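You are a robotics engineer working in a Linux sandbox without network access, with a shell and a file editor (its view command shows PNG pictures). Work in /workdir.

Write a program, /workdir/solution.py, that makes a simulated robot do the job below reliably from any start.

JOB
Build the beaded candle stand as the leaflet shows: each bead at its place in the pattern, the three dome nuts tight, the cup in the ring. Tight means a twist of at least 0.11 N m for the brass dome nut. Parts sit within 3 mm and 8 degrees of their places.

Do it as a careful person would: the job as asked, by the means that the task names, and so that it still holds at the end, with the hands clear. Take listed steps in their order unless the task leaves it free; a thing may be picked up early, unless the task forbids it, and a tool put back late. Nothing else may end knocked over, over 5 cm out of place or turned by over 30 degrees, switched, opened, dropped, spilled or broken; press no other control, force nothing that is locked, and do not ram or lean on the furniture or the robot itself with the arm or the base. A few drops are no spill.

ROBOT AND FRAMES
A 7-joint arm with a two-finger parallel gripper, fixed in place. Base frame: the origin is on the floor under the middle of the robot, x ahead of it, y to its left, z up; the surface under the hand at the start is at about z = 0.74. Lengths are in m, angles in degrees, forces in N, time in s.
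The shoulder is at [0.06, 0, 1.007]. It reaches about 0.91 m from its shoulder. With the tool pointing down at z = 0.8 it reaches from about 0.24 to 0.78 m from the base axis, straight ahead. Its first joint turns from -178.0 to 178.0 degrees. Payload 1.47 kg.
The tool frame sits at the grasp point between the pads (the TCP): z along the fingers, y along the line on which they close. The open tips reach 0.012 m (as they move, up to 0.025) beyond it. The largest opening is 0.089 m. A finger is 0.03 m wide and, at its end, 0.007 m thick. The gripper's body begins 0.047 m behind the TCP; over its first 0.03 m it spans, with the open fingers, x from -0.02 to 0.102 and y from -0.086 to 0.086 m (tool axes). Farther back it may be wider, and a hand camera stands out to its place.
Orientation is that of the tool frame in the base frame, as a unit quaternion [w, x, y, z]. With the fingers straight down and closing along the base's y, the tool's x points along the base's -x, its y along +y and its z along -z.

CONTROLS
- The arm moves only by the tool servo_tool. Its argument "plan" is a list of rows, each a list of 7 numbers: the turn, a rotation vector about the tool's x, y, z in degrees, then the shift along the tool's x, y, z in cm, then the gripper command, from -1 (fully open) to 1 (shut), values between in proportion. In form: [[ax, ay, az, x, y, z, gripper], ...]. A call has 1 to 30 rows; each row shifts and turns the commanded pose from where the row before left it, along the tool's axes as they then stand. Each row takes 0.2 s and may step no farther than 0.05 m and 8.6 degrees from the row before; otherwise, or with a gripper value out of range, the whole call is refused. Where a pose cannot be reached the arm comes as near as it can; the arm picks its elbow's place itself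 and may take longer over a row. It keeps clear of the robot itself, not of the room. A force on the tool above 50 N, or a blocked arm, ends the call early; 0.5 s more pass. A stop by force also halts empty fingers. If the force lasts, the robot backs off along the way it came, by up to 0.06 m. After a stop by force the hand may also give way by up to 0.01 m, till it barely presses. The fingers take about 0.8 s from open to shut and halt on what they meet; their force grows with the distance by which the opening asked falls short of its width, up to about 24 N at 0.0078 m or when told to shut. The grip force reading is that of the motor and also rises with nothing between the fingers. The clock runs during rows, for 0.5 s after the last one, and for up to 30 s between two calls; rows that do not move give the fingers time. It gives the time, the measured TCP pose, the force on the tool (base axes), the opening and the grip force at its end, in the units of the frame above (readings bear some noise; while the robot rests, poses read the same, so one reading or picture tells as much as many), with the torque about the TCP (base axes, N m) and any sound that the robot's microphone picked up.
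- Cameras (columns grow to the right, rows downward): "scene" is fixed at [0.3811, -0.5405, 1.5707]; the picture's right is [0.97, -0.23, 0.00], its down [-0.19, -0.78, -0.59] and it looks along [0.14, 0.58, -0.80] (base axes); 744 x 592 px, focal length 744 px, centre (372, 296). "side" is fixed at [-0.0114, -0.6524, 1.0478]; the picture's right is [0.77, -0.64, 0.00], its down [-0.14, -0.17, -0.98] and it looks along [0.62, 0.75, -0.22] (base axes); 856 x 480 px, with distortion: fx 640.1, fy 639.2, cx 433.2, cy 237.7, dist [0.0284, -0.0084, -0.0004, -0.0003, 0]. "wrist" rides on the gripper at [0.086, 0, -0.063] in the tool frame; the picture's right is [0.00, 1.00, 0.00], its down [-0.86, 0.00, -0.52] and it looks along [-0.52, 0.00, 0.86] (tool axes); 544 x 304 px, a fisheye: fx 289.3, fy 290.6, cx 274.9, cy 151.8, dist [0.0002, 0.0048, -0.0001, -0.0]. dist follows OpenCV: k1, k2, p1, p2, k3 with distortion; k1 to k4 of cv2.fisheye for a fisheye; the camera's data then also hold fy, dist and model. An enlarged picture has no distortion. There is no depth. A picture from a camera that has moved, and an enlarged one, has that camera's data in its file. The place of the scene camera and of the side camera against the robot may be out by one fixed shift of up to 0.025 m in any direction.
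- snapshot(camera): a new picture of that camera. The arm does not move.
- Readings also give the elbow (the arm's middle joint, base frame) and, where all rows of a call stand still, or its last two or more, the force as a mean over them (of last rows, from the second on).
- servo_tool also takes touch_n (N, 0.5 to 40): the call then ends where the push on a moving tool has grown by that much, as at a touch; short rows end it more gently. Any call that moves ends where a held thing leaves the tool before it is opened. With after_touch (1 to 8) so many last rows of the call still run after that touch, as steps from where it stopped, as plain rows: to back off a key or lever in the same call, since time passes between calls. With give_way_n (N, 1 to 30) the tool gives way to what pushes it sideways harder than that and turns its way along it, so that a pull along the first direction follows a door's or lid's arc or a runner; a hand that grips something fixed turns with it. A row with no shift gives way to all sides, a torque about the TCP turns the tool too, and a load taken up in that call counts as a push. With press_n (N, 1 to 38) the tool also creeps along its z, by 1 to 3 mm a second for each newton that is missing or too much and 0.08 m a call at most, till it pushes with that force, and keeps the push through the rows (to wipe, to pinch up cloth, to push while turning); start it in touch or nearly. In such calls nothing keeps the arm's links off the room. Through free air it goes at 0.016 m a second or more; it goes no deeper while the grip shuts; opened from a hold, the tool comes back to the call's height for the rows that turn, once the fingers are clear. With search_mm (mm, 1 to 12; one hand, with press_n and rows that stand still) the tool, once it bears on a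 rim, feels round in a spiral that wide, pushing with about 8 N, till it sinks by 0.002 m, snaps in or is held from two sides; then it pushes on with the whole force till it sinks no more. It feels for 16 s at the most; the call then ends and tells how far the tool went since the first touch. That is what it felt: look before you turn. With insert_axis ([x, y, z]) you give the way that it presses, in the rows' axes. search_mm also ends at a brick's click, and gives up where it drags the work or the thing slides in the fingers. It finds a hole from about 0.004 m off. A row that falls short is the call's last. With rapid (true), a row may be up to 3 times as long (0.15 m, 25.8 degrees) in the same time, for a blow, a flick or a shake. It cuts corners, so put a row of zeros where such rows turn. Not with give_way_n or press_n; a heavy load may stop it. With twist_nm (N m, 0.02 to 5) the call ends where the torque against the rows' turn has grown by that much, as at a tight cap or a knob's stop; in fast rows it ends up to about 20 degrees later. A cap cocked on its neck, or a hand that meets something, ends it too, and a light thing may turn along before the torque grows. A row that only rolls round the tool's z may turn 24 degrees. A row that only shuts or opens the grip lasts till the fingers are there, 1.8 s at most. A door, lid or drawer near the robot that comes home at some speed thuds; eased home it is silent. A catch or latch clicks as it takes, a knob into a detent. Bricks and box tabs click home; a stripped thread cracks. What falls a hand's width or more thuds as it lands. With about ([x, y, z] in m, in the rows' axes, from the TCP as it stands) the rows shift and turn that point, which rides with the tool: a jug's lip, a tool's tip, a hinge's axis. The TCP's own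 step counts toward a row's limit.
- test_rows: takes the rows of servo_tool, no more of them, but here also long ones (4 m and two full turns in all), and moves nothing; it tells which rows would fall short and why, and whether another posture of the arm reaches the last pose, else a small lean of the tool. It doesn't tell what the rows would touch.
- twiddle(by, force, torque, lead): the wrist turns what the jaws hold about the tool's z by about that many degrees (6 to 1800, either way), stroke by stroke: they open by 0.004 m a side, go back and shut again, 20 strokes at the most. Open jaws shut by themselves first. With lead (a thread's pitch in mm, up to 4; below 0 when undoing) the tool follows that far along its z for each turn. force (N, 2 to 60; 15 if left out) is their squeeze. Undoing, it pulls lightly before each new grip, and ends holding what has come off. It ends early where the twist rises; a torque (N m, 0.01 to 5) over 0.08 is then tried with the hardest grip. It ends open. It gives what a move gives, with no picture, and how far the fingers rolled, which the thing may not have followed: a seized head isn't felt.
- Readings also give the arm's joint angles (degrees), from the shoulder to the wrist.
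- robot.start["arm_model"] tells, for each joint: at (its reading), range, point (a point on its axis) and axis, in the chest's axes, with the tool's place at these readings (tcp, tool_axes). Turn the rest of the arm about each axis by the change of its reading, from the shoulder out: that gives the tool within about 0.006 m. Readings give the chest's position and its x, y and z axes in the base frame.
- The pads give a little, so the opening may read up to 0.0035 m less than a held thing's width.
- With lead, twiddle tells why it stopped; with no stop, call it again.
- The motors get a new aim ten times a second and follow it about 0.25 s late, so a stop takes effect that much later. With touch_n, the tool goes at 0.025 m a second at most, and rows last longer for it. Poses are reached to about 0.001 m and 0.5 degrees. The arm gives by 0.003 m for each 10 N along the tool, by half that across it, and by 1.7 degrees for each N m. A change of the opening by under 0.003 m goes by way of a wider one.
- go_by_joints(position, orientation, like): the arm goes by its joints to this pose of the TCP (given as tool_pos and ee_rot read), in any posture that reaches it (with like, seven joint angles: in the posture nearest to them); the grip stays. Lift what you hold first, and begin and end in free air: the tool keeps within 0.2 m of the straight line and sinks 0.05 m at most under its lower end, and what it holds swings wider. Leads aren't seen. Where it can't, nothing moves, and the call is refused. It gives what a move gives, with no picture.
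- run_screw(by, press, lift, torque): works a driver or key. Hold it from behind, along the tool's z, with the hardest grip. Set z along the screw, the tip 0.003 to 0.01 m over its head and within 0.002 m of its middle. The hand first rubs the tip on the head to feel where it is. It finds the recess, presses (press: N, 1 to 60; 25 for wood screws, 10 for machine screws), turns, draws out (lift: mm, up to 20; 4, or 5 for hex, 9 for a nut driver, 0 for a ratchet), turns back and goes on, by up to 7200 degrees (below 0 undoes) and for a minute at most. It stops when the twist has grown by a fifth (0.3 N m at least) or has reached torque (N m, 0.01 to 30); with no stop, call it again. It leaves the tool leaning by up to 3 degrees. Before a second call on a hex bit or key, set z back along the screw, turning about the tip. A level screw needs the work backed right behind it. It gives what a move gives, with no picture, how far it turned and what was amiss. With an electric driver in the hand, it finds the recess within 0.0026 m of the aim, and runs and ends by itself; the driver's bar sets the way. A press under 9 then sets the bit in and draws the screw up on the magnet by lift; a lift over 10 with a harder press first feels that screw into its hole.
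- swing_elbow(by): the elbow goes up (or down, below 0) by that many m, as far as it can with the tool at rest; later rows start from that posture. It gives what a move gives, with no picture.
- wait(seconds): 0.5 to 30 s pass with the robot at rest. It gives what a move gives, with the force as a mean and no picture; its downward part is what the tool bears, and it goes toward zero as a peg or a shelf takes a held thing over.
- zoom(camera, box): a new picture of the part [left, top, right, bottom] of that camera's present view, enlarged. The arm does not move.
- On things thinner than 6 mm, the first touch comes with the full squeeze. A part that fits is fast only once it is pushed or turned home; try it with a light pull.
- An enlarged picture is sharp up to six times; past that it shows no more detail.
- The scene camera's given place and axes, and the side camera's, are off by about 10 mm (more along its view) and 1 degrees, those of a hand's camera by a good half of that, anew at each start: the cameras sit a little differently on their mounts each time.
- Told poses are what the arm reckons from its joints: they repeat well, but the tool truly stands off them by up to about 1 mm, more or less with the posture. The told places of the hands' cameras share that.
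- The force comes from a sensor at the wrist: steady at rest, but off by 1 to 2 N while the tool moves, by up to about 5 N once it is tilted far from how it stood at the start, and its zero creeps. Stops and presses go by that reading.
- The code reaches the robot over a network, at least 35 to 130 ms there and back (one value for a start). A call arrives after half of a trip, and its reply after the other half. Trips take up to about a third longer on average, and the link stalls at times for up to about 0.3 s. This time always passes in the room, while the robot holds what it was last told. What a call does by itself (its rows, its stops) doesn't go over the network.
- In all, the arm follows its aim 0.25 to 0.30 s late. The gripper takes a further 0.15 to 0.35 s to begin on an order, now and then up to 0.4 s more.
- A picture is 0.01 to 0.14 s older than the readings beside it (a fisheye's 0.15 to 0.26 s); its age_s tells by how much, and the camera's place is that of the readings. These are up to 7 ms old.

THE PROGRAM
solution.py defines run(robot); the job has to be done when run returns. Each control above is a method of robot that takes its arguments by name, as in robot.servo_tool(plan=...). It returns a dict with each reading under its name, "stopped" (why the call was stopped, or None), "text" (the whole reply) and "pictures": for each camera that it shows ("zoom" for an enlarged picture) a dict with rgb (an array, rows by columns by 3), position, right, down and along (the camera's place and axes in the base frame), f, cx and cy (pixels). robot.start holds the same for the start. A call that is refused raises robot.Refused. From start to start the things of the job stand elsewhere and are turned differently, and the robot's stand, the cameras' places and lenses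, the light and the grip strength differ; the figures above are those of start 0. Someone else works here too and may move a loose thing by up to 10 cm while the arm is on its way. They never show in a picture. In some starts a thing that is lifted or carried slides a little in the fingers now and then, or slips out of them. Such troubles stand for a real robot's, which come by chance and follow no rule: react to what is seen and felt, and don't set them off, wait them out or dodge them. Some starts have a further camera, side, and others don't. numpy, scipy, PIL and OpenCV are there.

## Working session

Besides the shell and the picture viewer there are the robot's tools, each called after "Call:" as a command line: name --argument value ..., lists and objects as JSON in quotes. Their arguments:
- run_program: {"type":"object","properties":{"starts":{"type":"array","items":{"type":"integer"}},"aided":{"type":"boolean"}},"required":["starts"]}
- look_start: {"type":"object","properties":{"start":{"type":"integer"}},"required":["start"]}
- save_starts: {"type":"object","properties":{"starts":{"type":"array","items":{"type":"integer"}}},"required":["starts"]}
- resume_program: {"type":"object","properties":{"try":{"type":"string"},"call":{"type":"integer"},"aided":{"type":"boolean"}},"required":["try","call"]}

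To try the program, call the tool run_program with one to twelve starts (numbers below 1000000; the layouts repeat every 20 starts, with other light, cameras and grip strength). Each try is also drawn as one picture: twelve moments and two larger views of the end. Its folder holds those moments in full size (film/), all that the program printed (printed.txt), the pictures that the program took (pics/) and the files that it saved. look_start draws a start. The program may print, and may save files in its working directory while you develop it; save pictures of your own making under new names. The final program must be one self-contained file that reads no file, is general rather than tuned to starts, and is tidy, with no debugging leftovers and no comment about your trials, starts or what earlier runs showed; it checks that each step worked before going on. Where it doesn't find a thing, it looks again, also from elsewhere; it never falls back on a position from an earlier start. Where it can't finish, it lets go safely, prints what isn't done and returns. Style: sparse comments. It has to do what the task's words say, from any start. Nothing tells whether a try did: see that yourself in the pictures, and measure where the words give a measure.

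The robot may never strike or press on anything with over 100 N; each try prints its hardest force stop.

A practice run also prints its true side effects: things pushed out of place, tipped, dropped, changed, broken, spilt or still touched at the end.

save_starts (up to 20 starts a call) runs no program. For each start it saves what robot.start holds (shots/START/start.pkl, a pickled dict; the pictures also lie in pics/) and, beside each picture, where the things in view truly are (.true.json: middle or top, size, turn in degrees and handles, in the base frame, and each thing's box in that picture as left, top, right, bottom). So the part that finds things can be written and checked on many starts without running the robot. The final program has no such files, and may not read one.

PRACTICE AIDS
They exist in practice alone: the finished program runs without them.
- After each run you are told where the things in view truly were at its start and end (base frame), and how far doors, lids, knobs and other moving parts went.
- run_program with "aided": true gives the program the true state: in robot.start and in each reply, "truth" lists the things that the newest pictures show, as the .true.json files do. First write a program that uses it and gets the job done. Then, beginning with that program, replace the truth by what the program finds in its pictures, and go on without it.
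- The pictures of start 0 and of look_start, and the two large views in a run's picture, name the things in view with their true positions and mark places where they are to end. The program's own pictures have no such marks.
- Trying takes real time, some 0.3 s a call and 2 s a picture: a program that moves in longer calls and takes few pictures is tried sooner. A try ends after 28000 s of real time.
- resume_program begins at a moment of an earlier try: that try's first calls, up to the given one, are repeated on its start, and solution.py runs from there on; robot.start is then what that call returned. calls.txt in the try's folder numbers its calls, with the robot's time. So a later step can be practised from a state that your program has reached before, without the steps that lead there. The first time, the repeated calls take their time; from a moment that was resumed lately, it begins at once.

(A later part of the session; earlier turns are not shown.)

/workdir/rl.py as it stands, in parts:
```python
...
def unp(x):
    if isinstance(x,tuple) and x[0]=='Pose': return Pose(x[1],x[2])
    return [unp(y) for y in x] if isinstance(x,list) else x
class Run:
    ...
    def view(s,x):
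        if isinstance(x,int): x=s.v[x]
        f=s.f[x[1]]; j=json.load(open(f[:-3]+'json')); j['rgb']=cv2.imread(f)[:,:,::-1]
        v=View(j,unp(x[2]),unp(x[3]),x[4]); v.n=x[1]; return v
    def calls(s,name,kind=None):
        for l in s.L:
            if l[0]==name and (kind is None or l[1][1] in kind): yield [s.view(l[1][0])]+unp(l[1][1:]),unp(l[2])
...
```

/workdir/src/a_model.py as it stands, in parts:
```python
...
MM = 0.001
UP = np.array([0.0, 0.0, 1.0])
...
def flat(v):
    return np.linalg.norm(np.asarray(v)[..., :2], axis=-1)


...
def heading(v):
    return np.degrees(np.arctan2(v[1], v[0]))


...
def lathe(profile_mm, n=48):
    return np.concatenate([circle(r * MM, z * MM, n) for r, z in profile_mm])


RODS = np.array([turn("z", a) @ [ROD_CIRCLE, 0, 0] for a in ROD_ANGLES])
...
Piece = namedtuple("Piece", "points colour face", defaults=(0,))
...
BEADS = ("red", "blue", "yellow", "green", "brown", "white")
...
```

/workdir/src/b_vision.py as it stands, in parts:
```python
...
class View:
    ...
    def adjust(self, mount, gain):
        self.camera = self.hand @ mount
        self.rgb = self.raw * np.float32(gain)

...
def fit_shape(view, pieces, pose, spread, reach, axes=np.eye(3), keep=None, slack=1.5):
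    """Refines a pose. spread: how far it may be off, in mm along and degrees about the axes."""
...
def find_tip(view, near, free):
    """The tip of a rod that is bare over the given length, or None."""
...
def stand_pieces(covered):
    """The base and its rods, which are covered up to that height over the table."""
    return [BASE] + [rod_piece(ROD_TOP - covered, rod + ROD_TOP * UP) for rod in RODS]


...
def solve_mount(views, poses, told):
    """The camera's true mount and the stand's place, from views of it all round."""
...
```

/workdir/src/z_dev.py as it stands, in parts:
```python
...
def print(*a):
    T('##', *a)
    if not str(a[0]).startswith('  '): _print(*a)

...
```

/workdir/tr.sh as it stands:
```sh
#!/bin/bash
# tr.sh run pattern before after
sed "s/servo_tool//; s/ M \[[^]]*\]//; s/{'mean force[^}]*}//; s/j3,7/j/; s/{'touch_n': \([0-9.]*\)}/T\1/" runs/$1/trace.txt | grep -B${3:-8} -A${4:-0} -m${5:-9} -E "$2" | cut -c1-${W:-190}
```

View /workdir/tmp/m.png

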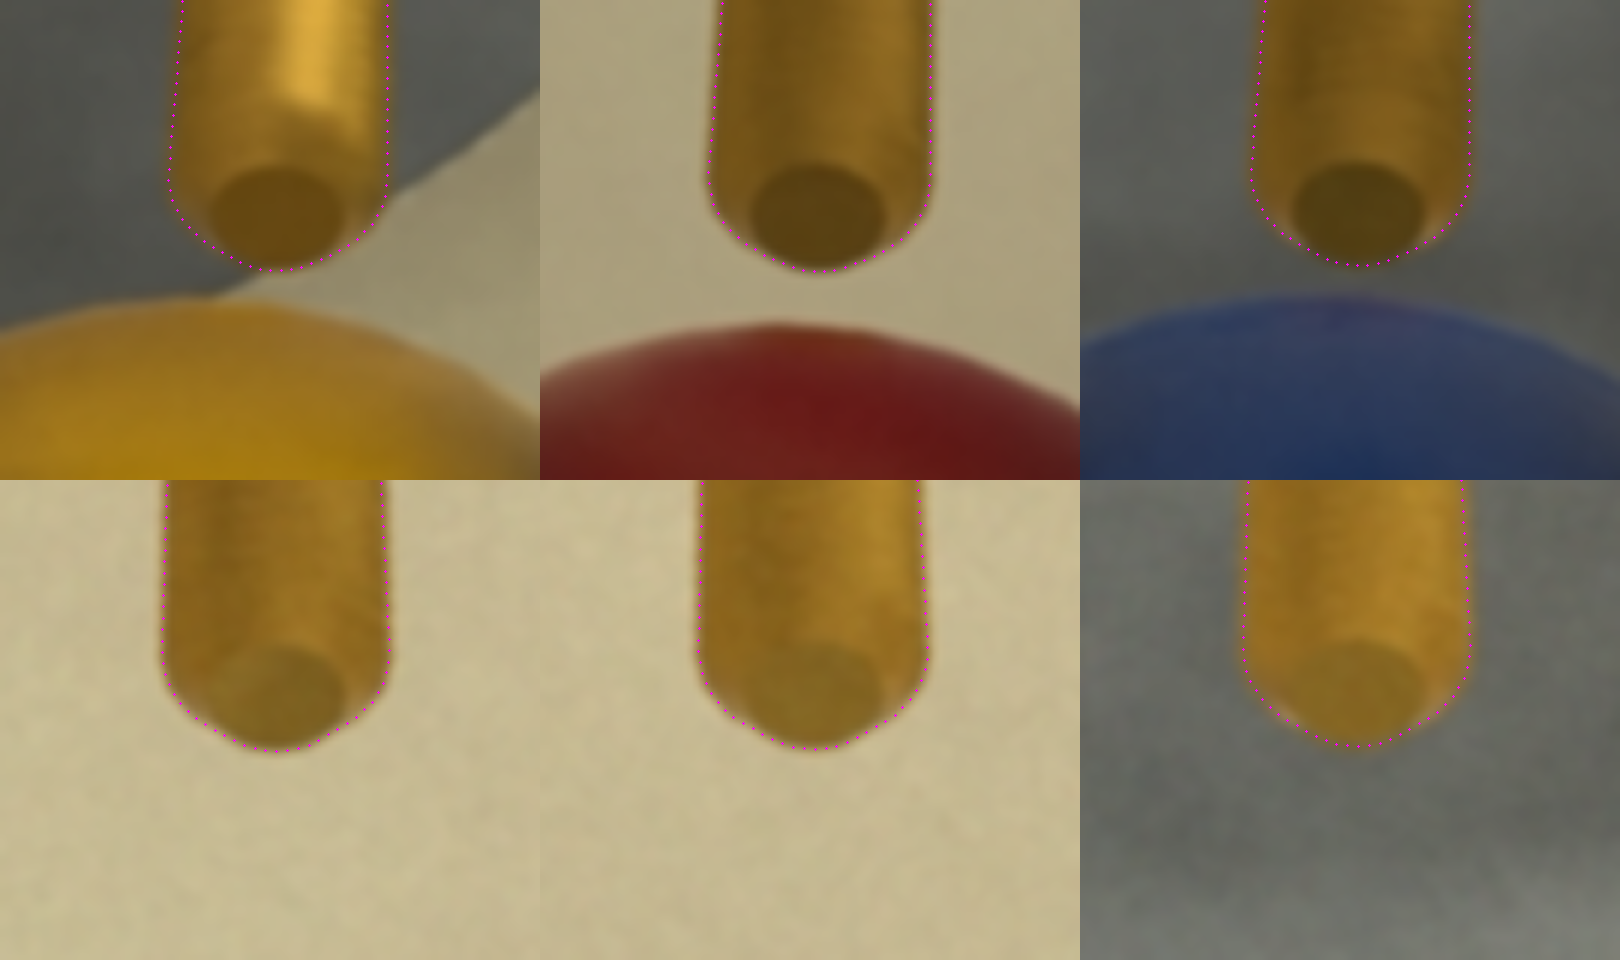

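```bash
cd /workdir && cat > t31.py <<'E'
from rl import *
for names in (('009_start0',),('009_start10','010_start10')):
  for name in names:
    r=Run(name)
    for (a,o),(b,h) in zip(r.calls('find_tip'),r.calls('find_held',BEADS)):
        v=a[0]
        if o is None or h is None: continue
        print(name,b[1],'phi %.0f'%heading(v.hand.R[:,0]),a[1].round(3),((o-a[1])@v.hand.R/MM).round(2),'held-prior',((h.p-b[2].p)/MM).round(2),'axis',np.degrees(h.R[:2,2]).round(1))
E
python3 t31.py; for r in 009_start0 009_start10 010_start10; do W=170 ./tr.sh $r "find_tip" 0 4 30 | grep " T[46]" ; done
```

```text
009_start0 brown phi -60 [ 0.631 -0.065  0.864] [2.03 0.22 0.01] held-prior [ 1.8  -0.08 -0.34] axis [-0.8 -0. ]
009_start0 brown phi -60 [ 0.631 -0.065  0.864] [-0.14  0.14 -0.  ] held-prior [ 0.88 -0.13 -4.07] axis [-0.9 -1.5]
009_start0 brown phi -0 [0.631 0.025 0.864] [-0.2  -0.23 -0.  ] held-prior [ 1.13 -0.08 -1.55] axis [-1.1 -0.1]
009_start0 brown phi -0 [ 0.709 -0.02   0.864] [ 1.52 -0.11  0.01] held-prior [ 0.94 -0.04 -0.01] axis [-0.8  0. ]
009_start0 brown phi -0 [ 0.709 -0.02   0.864] [-0.23  0.12 -0.  ] held-prior [ 0.85 -0.08 -1.65] axis [-1.1  0.2]
009_start0 blue phi -60 [ 0.631 -0.065  0.864] [-0.35  0.01 -0.  ] held-prior [ 0.28 -0.17 -0.94] axis [-0.7 -0.1]
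009_start0 yellow phi 0 [0.631 0.025 0.864] [-0.19 -0.03 -0.  ] held-prior [-0.07 -0.12 -0.4 ] axis [-1. -0.]
009_start0 red phi -0 [ 0.709 -0.02   0.864] [-0.43 -0.03 -0.  ] held-prior [ 0.29 -0.13 -0.88] axis [-0.7  0.1]
009_start0 yellow phi -60 [ 0.631 -0.065  0.864] [-0.43  0.35 -0.  ] held-prior [ 0.18 -0.16 -0.48] axis [-0.6  0.7]
009_start0 red phi 0 [0.631 0.025 0.864] [-0.29 -0.16 -0.  ] held-prior [-0.63 -0.12 -0.62] axis [-0.6 -0.1]
009_start0 blue phi 0 [ 0.709 -0.02   0.864] [-0.37  0.03 -0.  ] held-prior [ 1.3  -0.09 -1.31] axis [-2.1 -9.7]
009_start10 brown phi -0 [ 0.58  -0.065  0.864] [ 0.1  -0.47 -0.  ] held-prior [ 0.65 -0.28 -1.57] axis [-1.7  0.2]
009_start10 brown phi -0 [0.58  0.025 0.864] [-0.11 -0.07 -0.  ] held-prior [ 1.52 -0.15 -2.08] axis [-1.4 -1.3]
009_start10 brown phi 0 [ 0.658 -0.02   0.864] [-0.75 -0.57  0.  ] held-prior [ 1.26 -0.16 -1.59] axis [-1.9  0.7]
009_start10 blue phi -0 [ 0.58  -0.065  0.864] [-0.71  0.23  0.  ] held-prior [ 2.17 -0.27 -3.54] axis [ -0.7 -14.1]
009_start10 blue phi 0 [ 0.58  -0.065  0.864] [-0.62 -0.39  0.  ] held-prior [ 0.33 -0.15 -0.41] axis [-1.1  0.1]
009_start10 yellow phi 0 [0.58  0.025 0.864] [-0.58 -0.27  0.  ] held-prior [ 0.14 -0.15 -0.33] axis [-1.2  0.3]
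009_start10 red phi -0 [ 0.658 -0.02   0.864] [-0.68 -0.31  0.  ] held-prior [ 0.42 -0.17 -0.73] axis [-2.  0.]
009_start10 yellow phi -0 [ 0.58  -0.065  0.864] [-0.39 -0.37 -0.  ] held-prior [ 0.57 -0.14 -1.02] axis [-1.3 -0.3]
009_start10 red phi 0 [0.58  0.025 0.864] [-0.4  -0.12  0.  ] held-prior [ 0.01 -0.13 -0.73] axis [-1.2  0.1]
009_start10 blue phi 0 [ 0.658 -0.02   0.864] [-0.49 -0.47  0.  ] held-prior [ 0.66 -0.16 -1.03] axis [-1.3 -0.2]
009_start10 red phi -0 [ 0.58  -0.065  0.864] [-0.6  -0.18  0.  ] held-prior [ 0.6  -0.14 -0.81] axis [-1.4  0.1]
010_start10 blue phi 0 [0.58  0.025 0.864] [-0.42  0.05  0.  ] held-prior [-0.04 -0.15 -0.79] axis [-1.   0.1]
010_start10 yellow phi -0 [ 0.658 -0.02   0.864] [-0.64 -0.22  0.  ] held-prior [ 0.43 -0.15 -0.81] axis [-1.7 -0.5]
010_start10 white phi -0 [ 0.58  -0.065  0.864] [-0.73 -0.19  0.  ] held-prior [ 0.27 -0.18 -0.65] axis [-0.2 -0.4]
010_start10 white phi 0 [ 0.58  -0.065  0.864] [-0.65 -0.15  0.  ] held-prior [ 0.07 -0.16 -0.25] axis [-0.1 -0.6]
010_start10 white phi 0 [0.58  0.025 0.864] [-0.57 -0.01  0.  ] held-prior [ 0.17 -0.16 -0.63] axis [-0.4  0.7]
010_start10 white phi 0 [ 0.658 -0.02   0.864] [-0.55 -0.19  0.  ] held-prior [-0.23 -0.14 -0.65] axis [-0.4 -0.2]
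66  3 T4.0 t 64.2 [0.6318, -0.0648, 0.8901] phi -60.0 tilt -0.1 F [-0.7, 0.0, 0.3] gap 0.0223 24.2 j -42.0 38.9 stopped in row 1: the force on the tool changed by as much
86  3 T4.0 t 94.5 [0.631, -0.0639, 0.8748] phi -60.0 tilt -0.0 F [0.1, -0.7, -0.2] gap 0.0223 24.5 j -46.0 36.3  
87  4 T4.0 t 96.5 [0.6309, -0.0641, 0.8467] phi -60.0 tilt -0.0 F [-0.1, -0.5, -0.3] gap 0.0223 23.7 j -45.0 34.8 stopped in row 2: the force on the tool changed by as mu
124  3 T4.0 t 150.3 [0.6306, 0.0254, 0.8776] phi 0.3 tilt 0.1 F [1.1, -0.2, -0.2] gap 0.0229 23.7 j -43.7 -13.6  
125  4 T4.0 t 153.4 [0.6304, 0.0259, 0.823] phi 0.3 tilt 0.1 F [0.6, -0.4, -0.7] gap 0.0229 24.0 j -40.1 -15.7  
175  3 T4.0 t 197.3 [0.7105, -0.0198, 0.8906] phi 0.0 tilt -0.0 F [-0.6, 0.0, -0.1] gap 0.0223 23.3 j -30.7 -13.1 stopped in row 1: the force on the tool changed by as mu
195  3 T4.0 t 226.9 [0.708, -0.02, 0.8784] phi 0.0 tilt -0.1 F [2.1, 0.0, -0.2] gap 0.0223 23.9 j -32.9 -14.4  
196  4 T4.0 t 229.2 [0.7081, -0.0201, 0.8455] phi 0.0 tilt -0.0 F [0.9, -0.1, -0.7] gap 0.0223 24.0 j -31.7 -14.8 stopped in row 2: the force on the tool changed by as mu
261  3 T4.0 t 329.5 [0.6309, -0.0641, 0.8783] phi -59.7 tilt -0.1 F [0.2, 0.0, -0.1] gap 0.0223 23.5 j -16.8 47.7  
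262  4 T4.0 t 332.6 [0.6309, -0.0641, 0.8229] phi -59.7 tilt -0.1 F [0.1, -0.1, -0.1] gap 0.0223 23.7 j -17.6 45.8  
279  3 T4.0 t 354.3 [0.6316, 0.0252, 0.8805] phi 0.3 tilt 0.0 F [-0.3, -0.1, -0.4] gap 0.0229 23.7 j -14.5 -2.4 stopped in row 3: the force on the tool changed by as much
280  4 T4.0 t 357.5 [0.6314, 0.0255, 0.8236] phi 0.3 tilt 0.0 F [-0.1, 0.2, 0.1] gap 0.0229 23.8 j -13.4 -3.3  
297  3 T4.0 t 381.8 [0.7089, -0.0199, 0.8824] phi 0.0 tilt -0.1 F [0.1, -0.1, 0.0] gap 0.0229 23.8 j -14.9 -7.3  
298  4 T4.0 t 385.1 [0.7086, -0.0196, 0.8225] phi 0.0 tilt -0.0 F [0.0, 0.0, 0.0] gap 0.0229 23.5 j -13.9 -7.9  
315  3 T4.0 t 406.5 [0.6301, -0.0639, 0.8797] phi -59.9 tilt -0.2 F [0.4, 0.1, 0.1] gap 0.0229 23.5 j -26.3 44.8  
316  4 T4.0 t 409.7 [0.6302, -0.0639, 0.8233] phi -59.9 tilt -0.2 F [0.4, 0.2, 0.2] gap 0.0229 23.5 j -24.4 43.1  
335  3 T4.0 t 441.8 [0.6314, 0.0253, 0.8844] phi 0.2 tilt -0.1 F [0.0, -0.3, 0.4] gap 0.0229 23.7 j -12.7 -1.7 stopped in row 3: the force on the tool changed by as much 
336  4 T4.0 t 445.1 [0.631, 0.0252, 0.8266] phi 0.2 tilt -0.1 F [0.6, -0.1, 0.1] gap 0.0229 23.1 j -11.7 -2.5  
353  3 T4.0 t 470.2 [0.7077, -0.0188, 0.8791] phi 0.2 tilt -0.0 F [0.4, -1.1, 2.5] gap 0.022 24.0 j -9.5 -5.5  
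354  4 T4.0 t 471.3 [0.7075, -0.0191, 0.8772] phi 0.2 tilt 0.1 F [1.3, -1.8, -0.9] gap 0.022 24.0 j -9.4 -5.6 stopped in row 1: the force on the tool changed by as much a
72  3 T4.0 t 70.0 [0.5801, -0.0651, 0.8777] phi 0.3 tilt -0.1 F [2.6, 0.4, 1.1] gap 0.0228 27.7 j -44.0 -20.2  
73  4 T4.0 t 71.3 [0.5795, -0.0648, 0.8694] phi 0.2 tilt 0.2 F [0.0, -0.2, -0.1] gap 0.0228 27.7 j -43.4 -20.6 stopped in row 1: the force on the tool changed by as much 
90  3 T4.0 t 91.4 [0.579, 0.0252, 0.877] phi -0.2 tilt -0.1 F [1.5, 0.5, 0.1] gap 0.0228 27.8 j -41.2 -8.3  
91  4 T4.0 t 93.0 [0.5784, 0.0252, 0.8618] phi -0.1 tilt 0.1 F [0.1, 0.0, -0.3] gap 0.0228 27.5 j -41.9 -9.7 stopped in row 1: the force on the tool changed by as much as
122  3 T4.0 t 144.3 [0.6568, -0.0196, 0.8787] phi -0.2 tilt -0.2 F [2.3, 0.9, 1.4] gap 0.0228 28.1 j -26.9 -11.6  
123  4 T4.0 t 145.5 [0.657, -0.0198, 0.8693] phi -0.2 tilt -0.1 F [2.4, 0.6, -0.6] gap 0.0228 28.2 j -26.6 -11.7 stopped in row 1: the force on the tool changed by as muc
190  3 T4.0 t 243.3 [0.5797, -0.0646, 0.8784] phi 0.0 tilt 0.2 F [-0.3, -0.2, -0.1] gap 0.0223 28.0 j -56.1 -25.4  
191  4 T4.0 t 246.5 [0.5798, -0.0651, 0.8233] phi 0.0 tilt 0.2 F [-0.2, -0.2, -0.3] gap 0.0223 27.9 j -50.5 -28.8  
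208  3 T4.0 t 266.9 [0.5796, 0.0255, 0.8796] phi 0.1 tilt -0.2 F [0.0, -0.2, -0.1] gap 0.0228 28.3 j -56.5 -14.7  
209  4 T4.0 t 270.0 [0.5795, 0.0247, 0.8237] phi 0.1 tilt -0.2 F [0.4, 0.1, -0.6] gap 0.0228 27.7 j -50.6 -18.4  
226  3 T4.0 t 293.5 [0.6649, -0.0202, 0.8792] phi 0.2 tilt -0.1 F [0.5, 0.5, -0.3] gap 0.0228 27.9 j -51.6 -22.6  
227  4 T4.0 t 296.7 [0.6647, -0.0198, 0.8237] phi 0.2 tilt -0.1 F [0.2, -0.4, 0.0] gap 0.0228 28.0 j -47.9 -24.2  
244  3 T4.0 t 319.0 [0.5787, -0.0647, 0.8791] phi -0.1 tilt -0.2 F [-0.1, -0.1, -0.4] gap 0.0223 27.7 j -59.4 -26.6  
245  4 T4.0 t 322.2 [0.5791, -0.0651, 0.8236] phi -0.1 tilt -0.2 F [0.0, -0.1, -0.3] gap 0.0223 27.8 j -53.2 -30.0  
262  3 T4.0 t 345.7 [0.5838, 0.0249, 0.8782] phi -0.0 tilt 0.2 F [-0.3, 0.1, -0.6] gap 0.0228 28.1 j -56.4 -15.7  
263  4 T4.0 t 348.9 [0.5833, 0.0252, 0.8236] phi 0.0 tilt 0.1 F [0.0, -0.1, -0.5] gap 0.0228 27.9 j -52.0 -19.6  
280  3 T4.0 t 371.5 [0.657, -0.0201, 0.8791] phi 0.0 tilt 0.2 F [-0.2, -0.3, -0.3] gap 0.0228 28.1 j -49.8 -21.5  
281  4 T4.0 t 374.7 [0.6569, -0.0199, 0.8235] phi 0.0 tilt 0.2 F [-0.2, -0.1, -0.5] gap 0.0228 27.9 j -47.3 -23.9  
298  3 T4.0 t 403.8 [0.5782, -0.0653, 0.8785] phi -0.1 tilt -0.1 F [-0.1, -0.1, -0.6] gap 0.0223 28.5 j -55.8 -25.1  
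299  3 T4.0 t 406.5 [0.5784, -0.0649, 0.84] phi -0.1 tilt -0.1 F [-0.2, 0.0, -0.6] gap 0.0223 27.8 j -51.9 -27.5  
331  14 T4.0 t 458.4 [0.58, 0.0247, 0.8407] phi 0.1 tilt -0.0 F [-0.6, -0.2, -0.6] gap 0.0228 27.8 j -16.0 -2.5  
348  14 T4.0 t 484.3 [0.6578, -0.0201, 0.8399] phi -0.1 tilt 0.0 F [-0.6, -0.3, -0.6] gap 0.0223 28.0 j -15.3 -8.3  
365  10 T4.0 t 506.7 [0.5799, -0.0651, 0.8889] phi 0.2 tilt 0.0 F [-1.1, 0.0, -0.2] gap 0.0228 28.1 j -15.5 -10.8 stopped in row 4: the force on the tool changed by as mu
366  8 T6.0 t 507.8 [0.5798, -0.0651, 0.8888] phi 0.2 tilt 0.0 F [-1.5, 0.1, 0.0] gap 0.0228 28.0 j -15.4 -10.8 stopped in row 3: the force on the tool changed by as much
367  8 T6.0 t 508.8 [0.5796, -0.0653, 0.8884] phi 0.3 tilt 0.2 F [-1.4, 0.2, -0.3] gap 0.0228 27.5 j -15.3 -11.3 stopped in row 2: the force on the tool changed by as muc
387  10 T4.0 t 537.4 [0.5799, -0.0645, 0.8885] phi 0.0 tilt -0.0 F [-1.4, 0.2, -0.9] gap 0.0228 27.8 j -16.4 -10.8 stopped in row 4: the force on the tool changed by as m
388  8 T6.0 t 538.8 [0.5798, -0.0648, 0.8801] phi 0.0 tilt -0.0 F [-0.8, 0.2, -0.7] gap 0.0228 28.2 j -16.2 -10.9 stopped in row 4: the force on the tool changed by as mu
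389  6 T6.0 t 540.5 [0.5797, -0.0646, 0.8589] phi 0.0 tilt -0.0 F [-1.1, 0.1, -0.6] gap 0.0228 26.9 j -15.9 -11.5  
406  10 T4.0 t 563.8 [0.5786, 0.0246, 0.8583] phi -0.0 tilt -0.2 F [-1.0, 0.1, -0.7] gap 0.0228 27.6 j -12.0 -0.9  
441  10 T4.0 t 621.7 [0.6581, -0.0202, 0.8587] phi -0.3 tilt 0.1 F [-0.8, 0.0, -0.5] gap 0.0228 28.1 j -21.5 -10.0  
```

```bash
cd /workdir && cat > t32.py <<'E'
from rl import *
import off
for name in ('009_start0','009_start10'):
  r=Run(name)
  C=list(r.calls('find_bare_stand')); ck=pickle.load(open(r.d+'/ck.pkl','rb'))[2]; told=unp(ck['eye'][0])
  TT=[(a,o) for a,o in r.calls('find_tip') if o is not None][-6:]
  for top,bh,dc in ((124.5,19.3,0),(124,19.3,0),(123.5,19.3,0),(123,19.3,0),(125,19.3,0),(124,19,0),(124,18.5,0),(124.5,19.3,.5),(124,19,.5)):
    off.ROD_TOP=top*MM; off.BASE_HEIGHT=bh*MM; off.BASE=Piece(lathe([(74.8, 0), (74.8, bh-1), (73.8, bh)], 120), "grey")
    V=[];P=[];S=[]
    for a,o in C:
        v=r.view(a[0].n); v.adjust(told,ck['eye'][2]); v.centre=v.centre+dc
        f=fit_shape(v,stand_pieces(bh*MM),o,(10,10,10,2,2,4),2*MM); f=fit_shape(v,stand_pieces(bh*MM),f.pose,(10,10,10,2,2,4),1*MM); V.append(v);P.append(f.pose);S.append(f.score)
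    m,st,e=solve_mount(V,P,told)
    B=[]
    for a,o in TT:
        v=r.view(a[0].n); v.adjust(m,ck['eye'][2]); v.centre=v.centre+dc
        tips=st(RODS+top*MM*UP); t=tips[flat(tips-o).argmin()]
        B.append((find_tip(v,t,a[2])-t)@v.hand.R/MM)
    print(name,top,bh,dc,'err %.3f'%(e/MM),'score',np.round(S,2),'mount',((m.p-told.p)/MM).round(2),'bias',np.mean(B,0).round(2))
E
python3 t32.py
```

```text
009_start0 124.5 19.3 0 err 0.191 score [1.61 1.77 1.83 1.71 1.8 ] mount [-4.18  3.87  1.59] bias [-0.24  0.08 -0.  ]
009_start0 124 19.3 0 err 0.193 score [1.62 1.76 1.82 1.71 1.8 ] mount [-4.03  3.78  1.92] bias [-0.36  0.07 -0.  ]
009_start0 123.5 19.3 0 err 0.188 score [1.63 1.75 1.81 1.7  1.8 ] mount [-3.89  3.74  2.19] bias [-0.53  0.06 -0.  ]
009_start0 123 19.3 0 err 0.182 score [1.62 1.73 1.79 1.69 1.78] mount [-3.77  3.72  2.34] bias [-0.78  0.06 -0.  ]
009_start0 125 19.3 0 err 0.204 score [1.61 1.76 1.82 1.68 1.79] mount [-4.34  3.92  1.25] bias [-0.14  0.08 -0.  ]
009_start0 124 19 0 err 0.195 score [1.61 1.77 1.82 1.71 1.8 ] mount [-4.12  3.83  2.01] bias [-0.3   0.07 -0.  ]
009_start0 124 18.5 0 err 0.204 score [1.61 1.76 1.83 1.69 1.79] mount [-4.28  3.87  2.19] bias [-0.19  0.08 -0.  ]
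009_start0 124.5 19.3 0.5 err 0.201 score [1.61 1.76 1.82 1.71 1.8 ] mount [-4.28  4.08  1.5 ] bias [-0.42  0.23 -0.  ]
009_start0 124 19 0.5 err 0.200 score [1.61 1.76 1.83 1.71 1.8 ] mount [-4.21  4.05  1.93] bias [-0.47  0.23 -0.  ]
009_start10 124.5 19.3 0 err 0.258 score [1.42 1.84 1.93 1.82 1.73] mount [-3.9  -0.06  8.14] bias [-0.47 -0.26  0.  ]
009_start10 124 19.3 0 err 0.268 score [1.42 1.84 1.93 1.83 1.73] mount [-3.75 -0.13  8.46] bias [-0.61 -0.27  0.  ]
009_start10 123.5 19.3 0 err 0.287 score [1.42 1.83 1.92 1.82 1.73] mount [-3.61 -0.2   8.69] bias [-0.84 -0.28  0.  ]
009_start10 123 19.3 0 err 0.312 score [1.41 1.82 1.9  1.8  1.73] mount [-3.5  -0.26  8.8 ] bias [-1.18 -0.3   0.  ]
009_start10 125 19.3 0 err 0.263 score [1.43 1.84 1.91 1.8  1.72] mount [-4.05 -0.01  7.8 ] bias [-0.33 -0.26  0.  ]
009_start10 124 19 0 err 0.260 score [1.43 1.85 1.94 1.83 1.74] mount [-3.83 -0.08  8.58] bias [-0.51 -0.26  0.  ]
009_start10 124 18.5 0 err 0.260 score [1.44 1.84 1.92 1.81 1.72] mount [-3.98 -0.04  8.75] bias [-0.37 -0.26  0.  ]
009_start10 124.5 19.3 0.5 err 0.259 score [1.42 1.84 1.94 1.82 1.74] mount [-3.99  0.14  8.06] bias [-0.63 -0.12  0.  ]
009_start10 124 19 0.5 err 0.261 score [1.42 1.84 1.94 1.83 1.74] mount [-3.92  0.11  8.49] bias [-0.69 -0.12  0.  ]
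```

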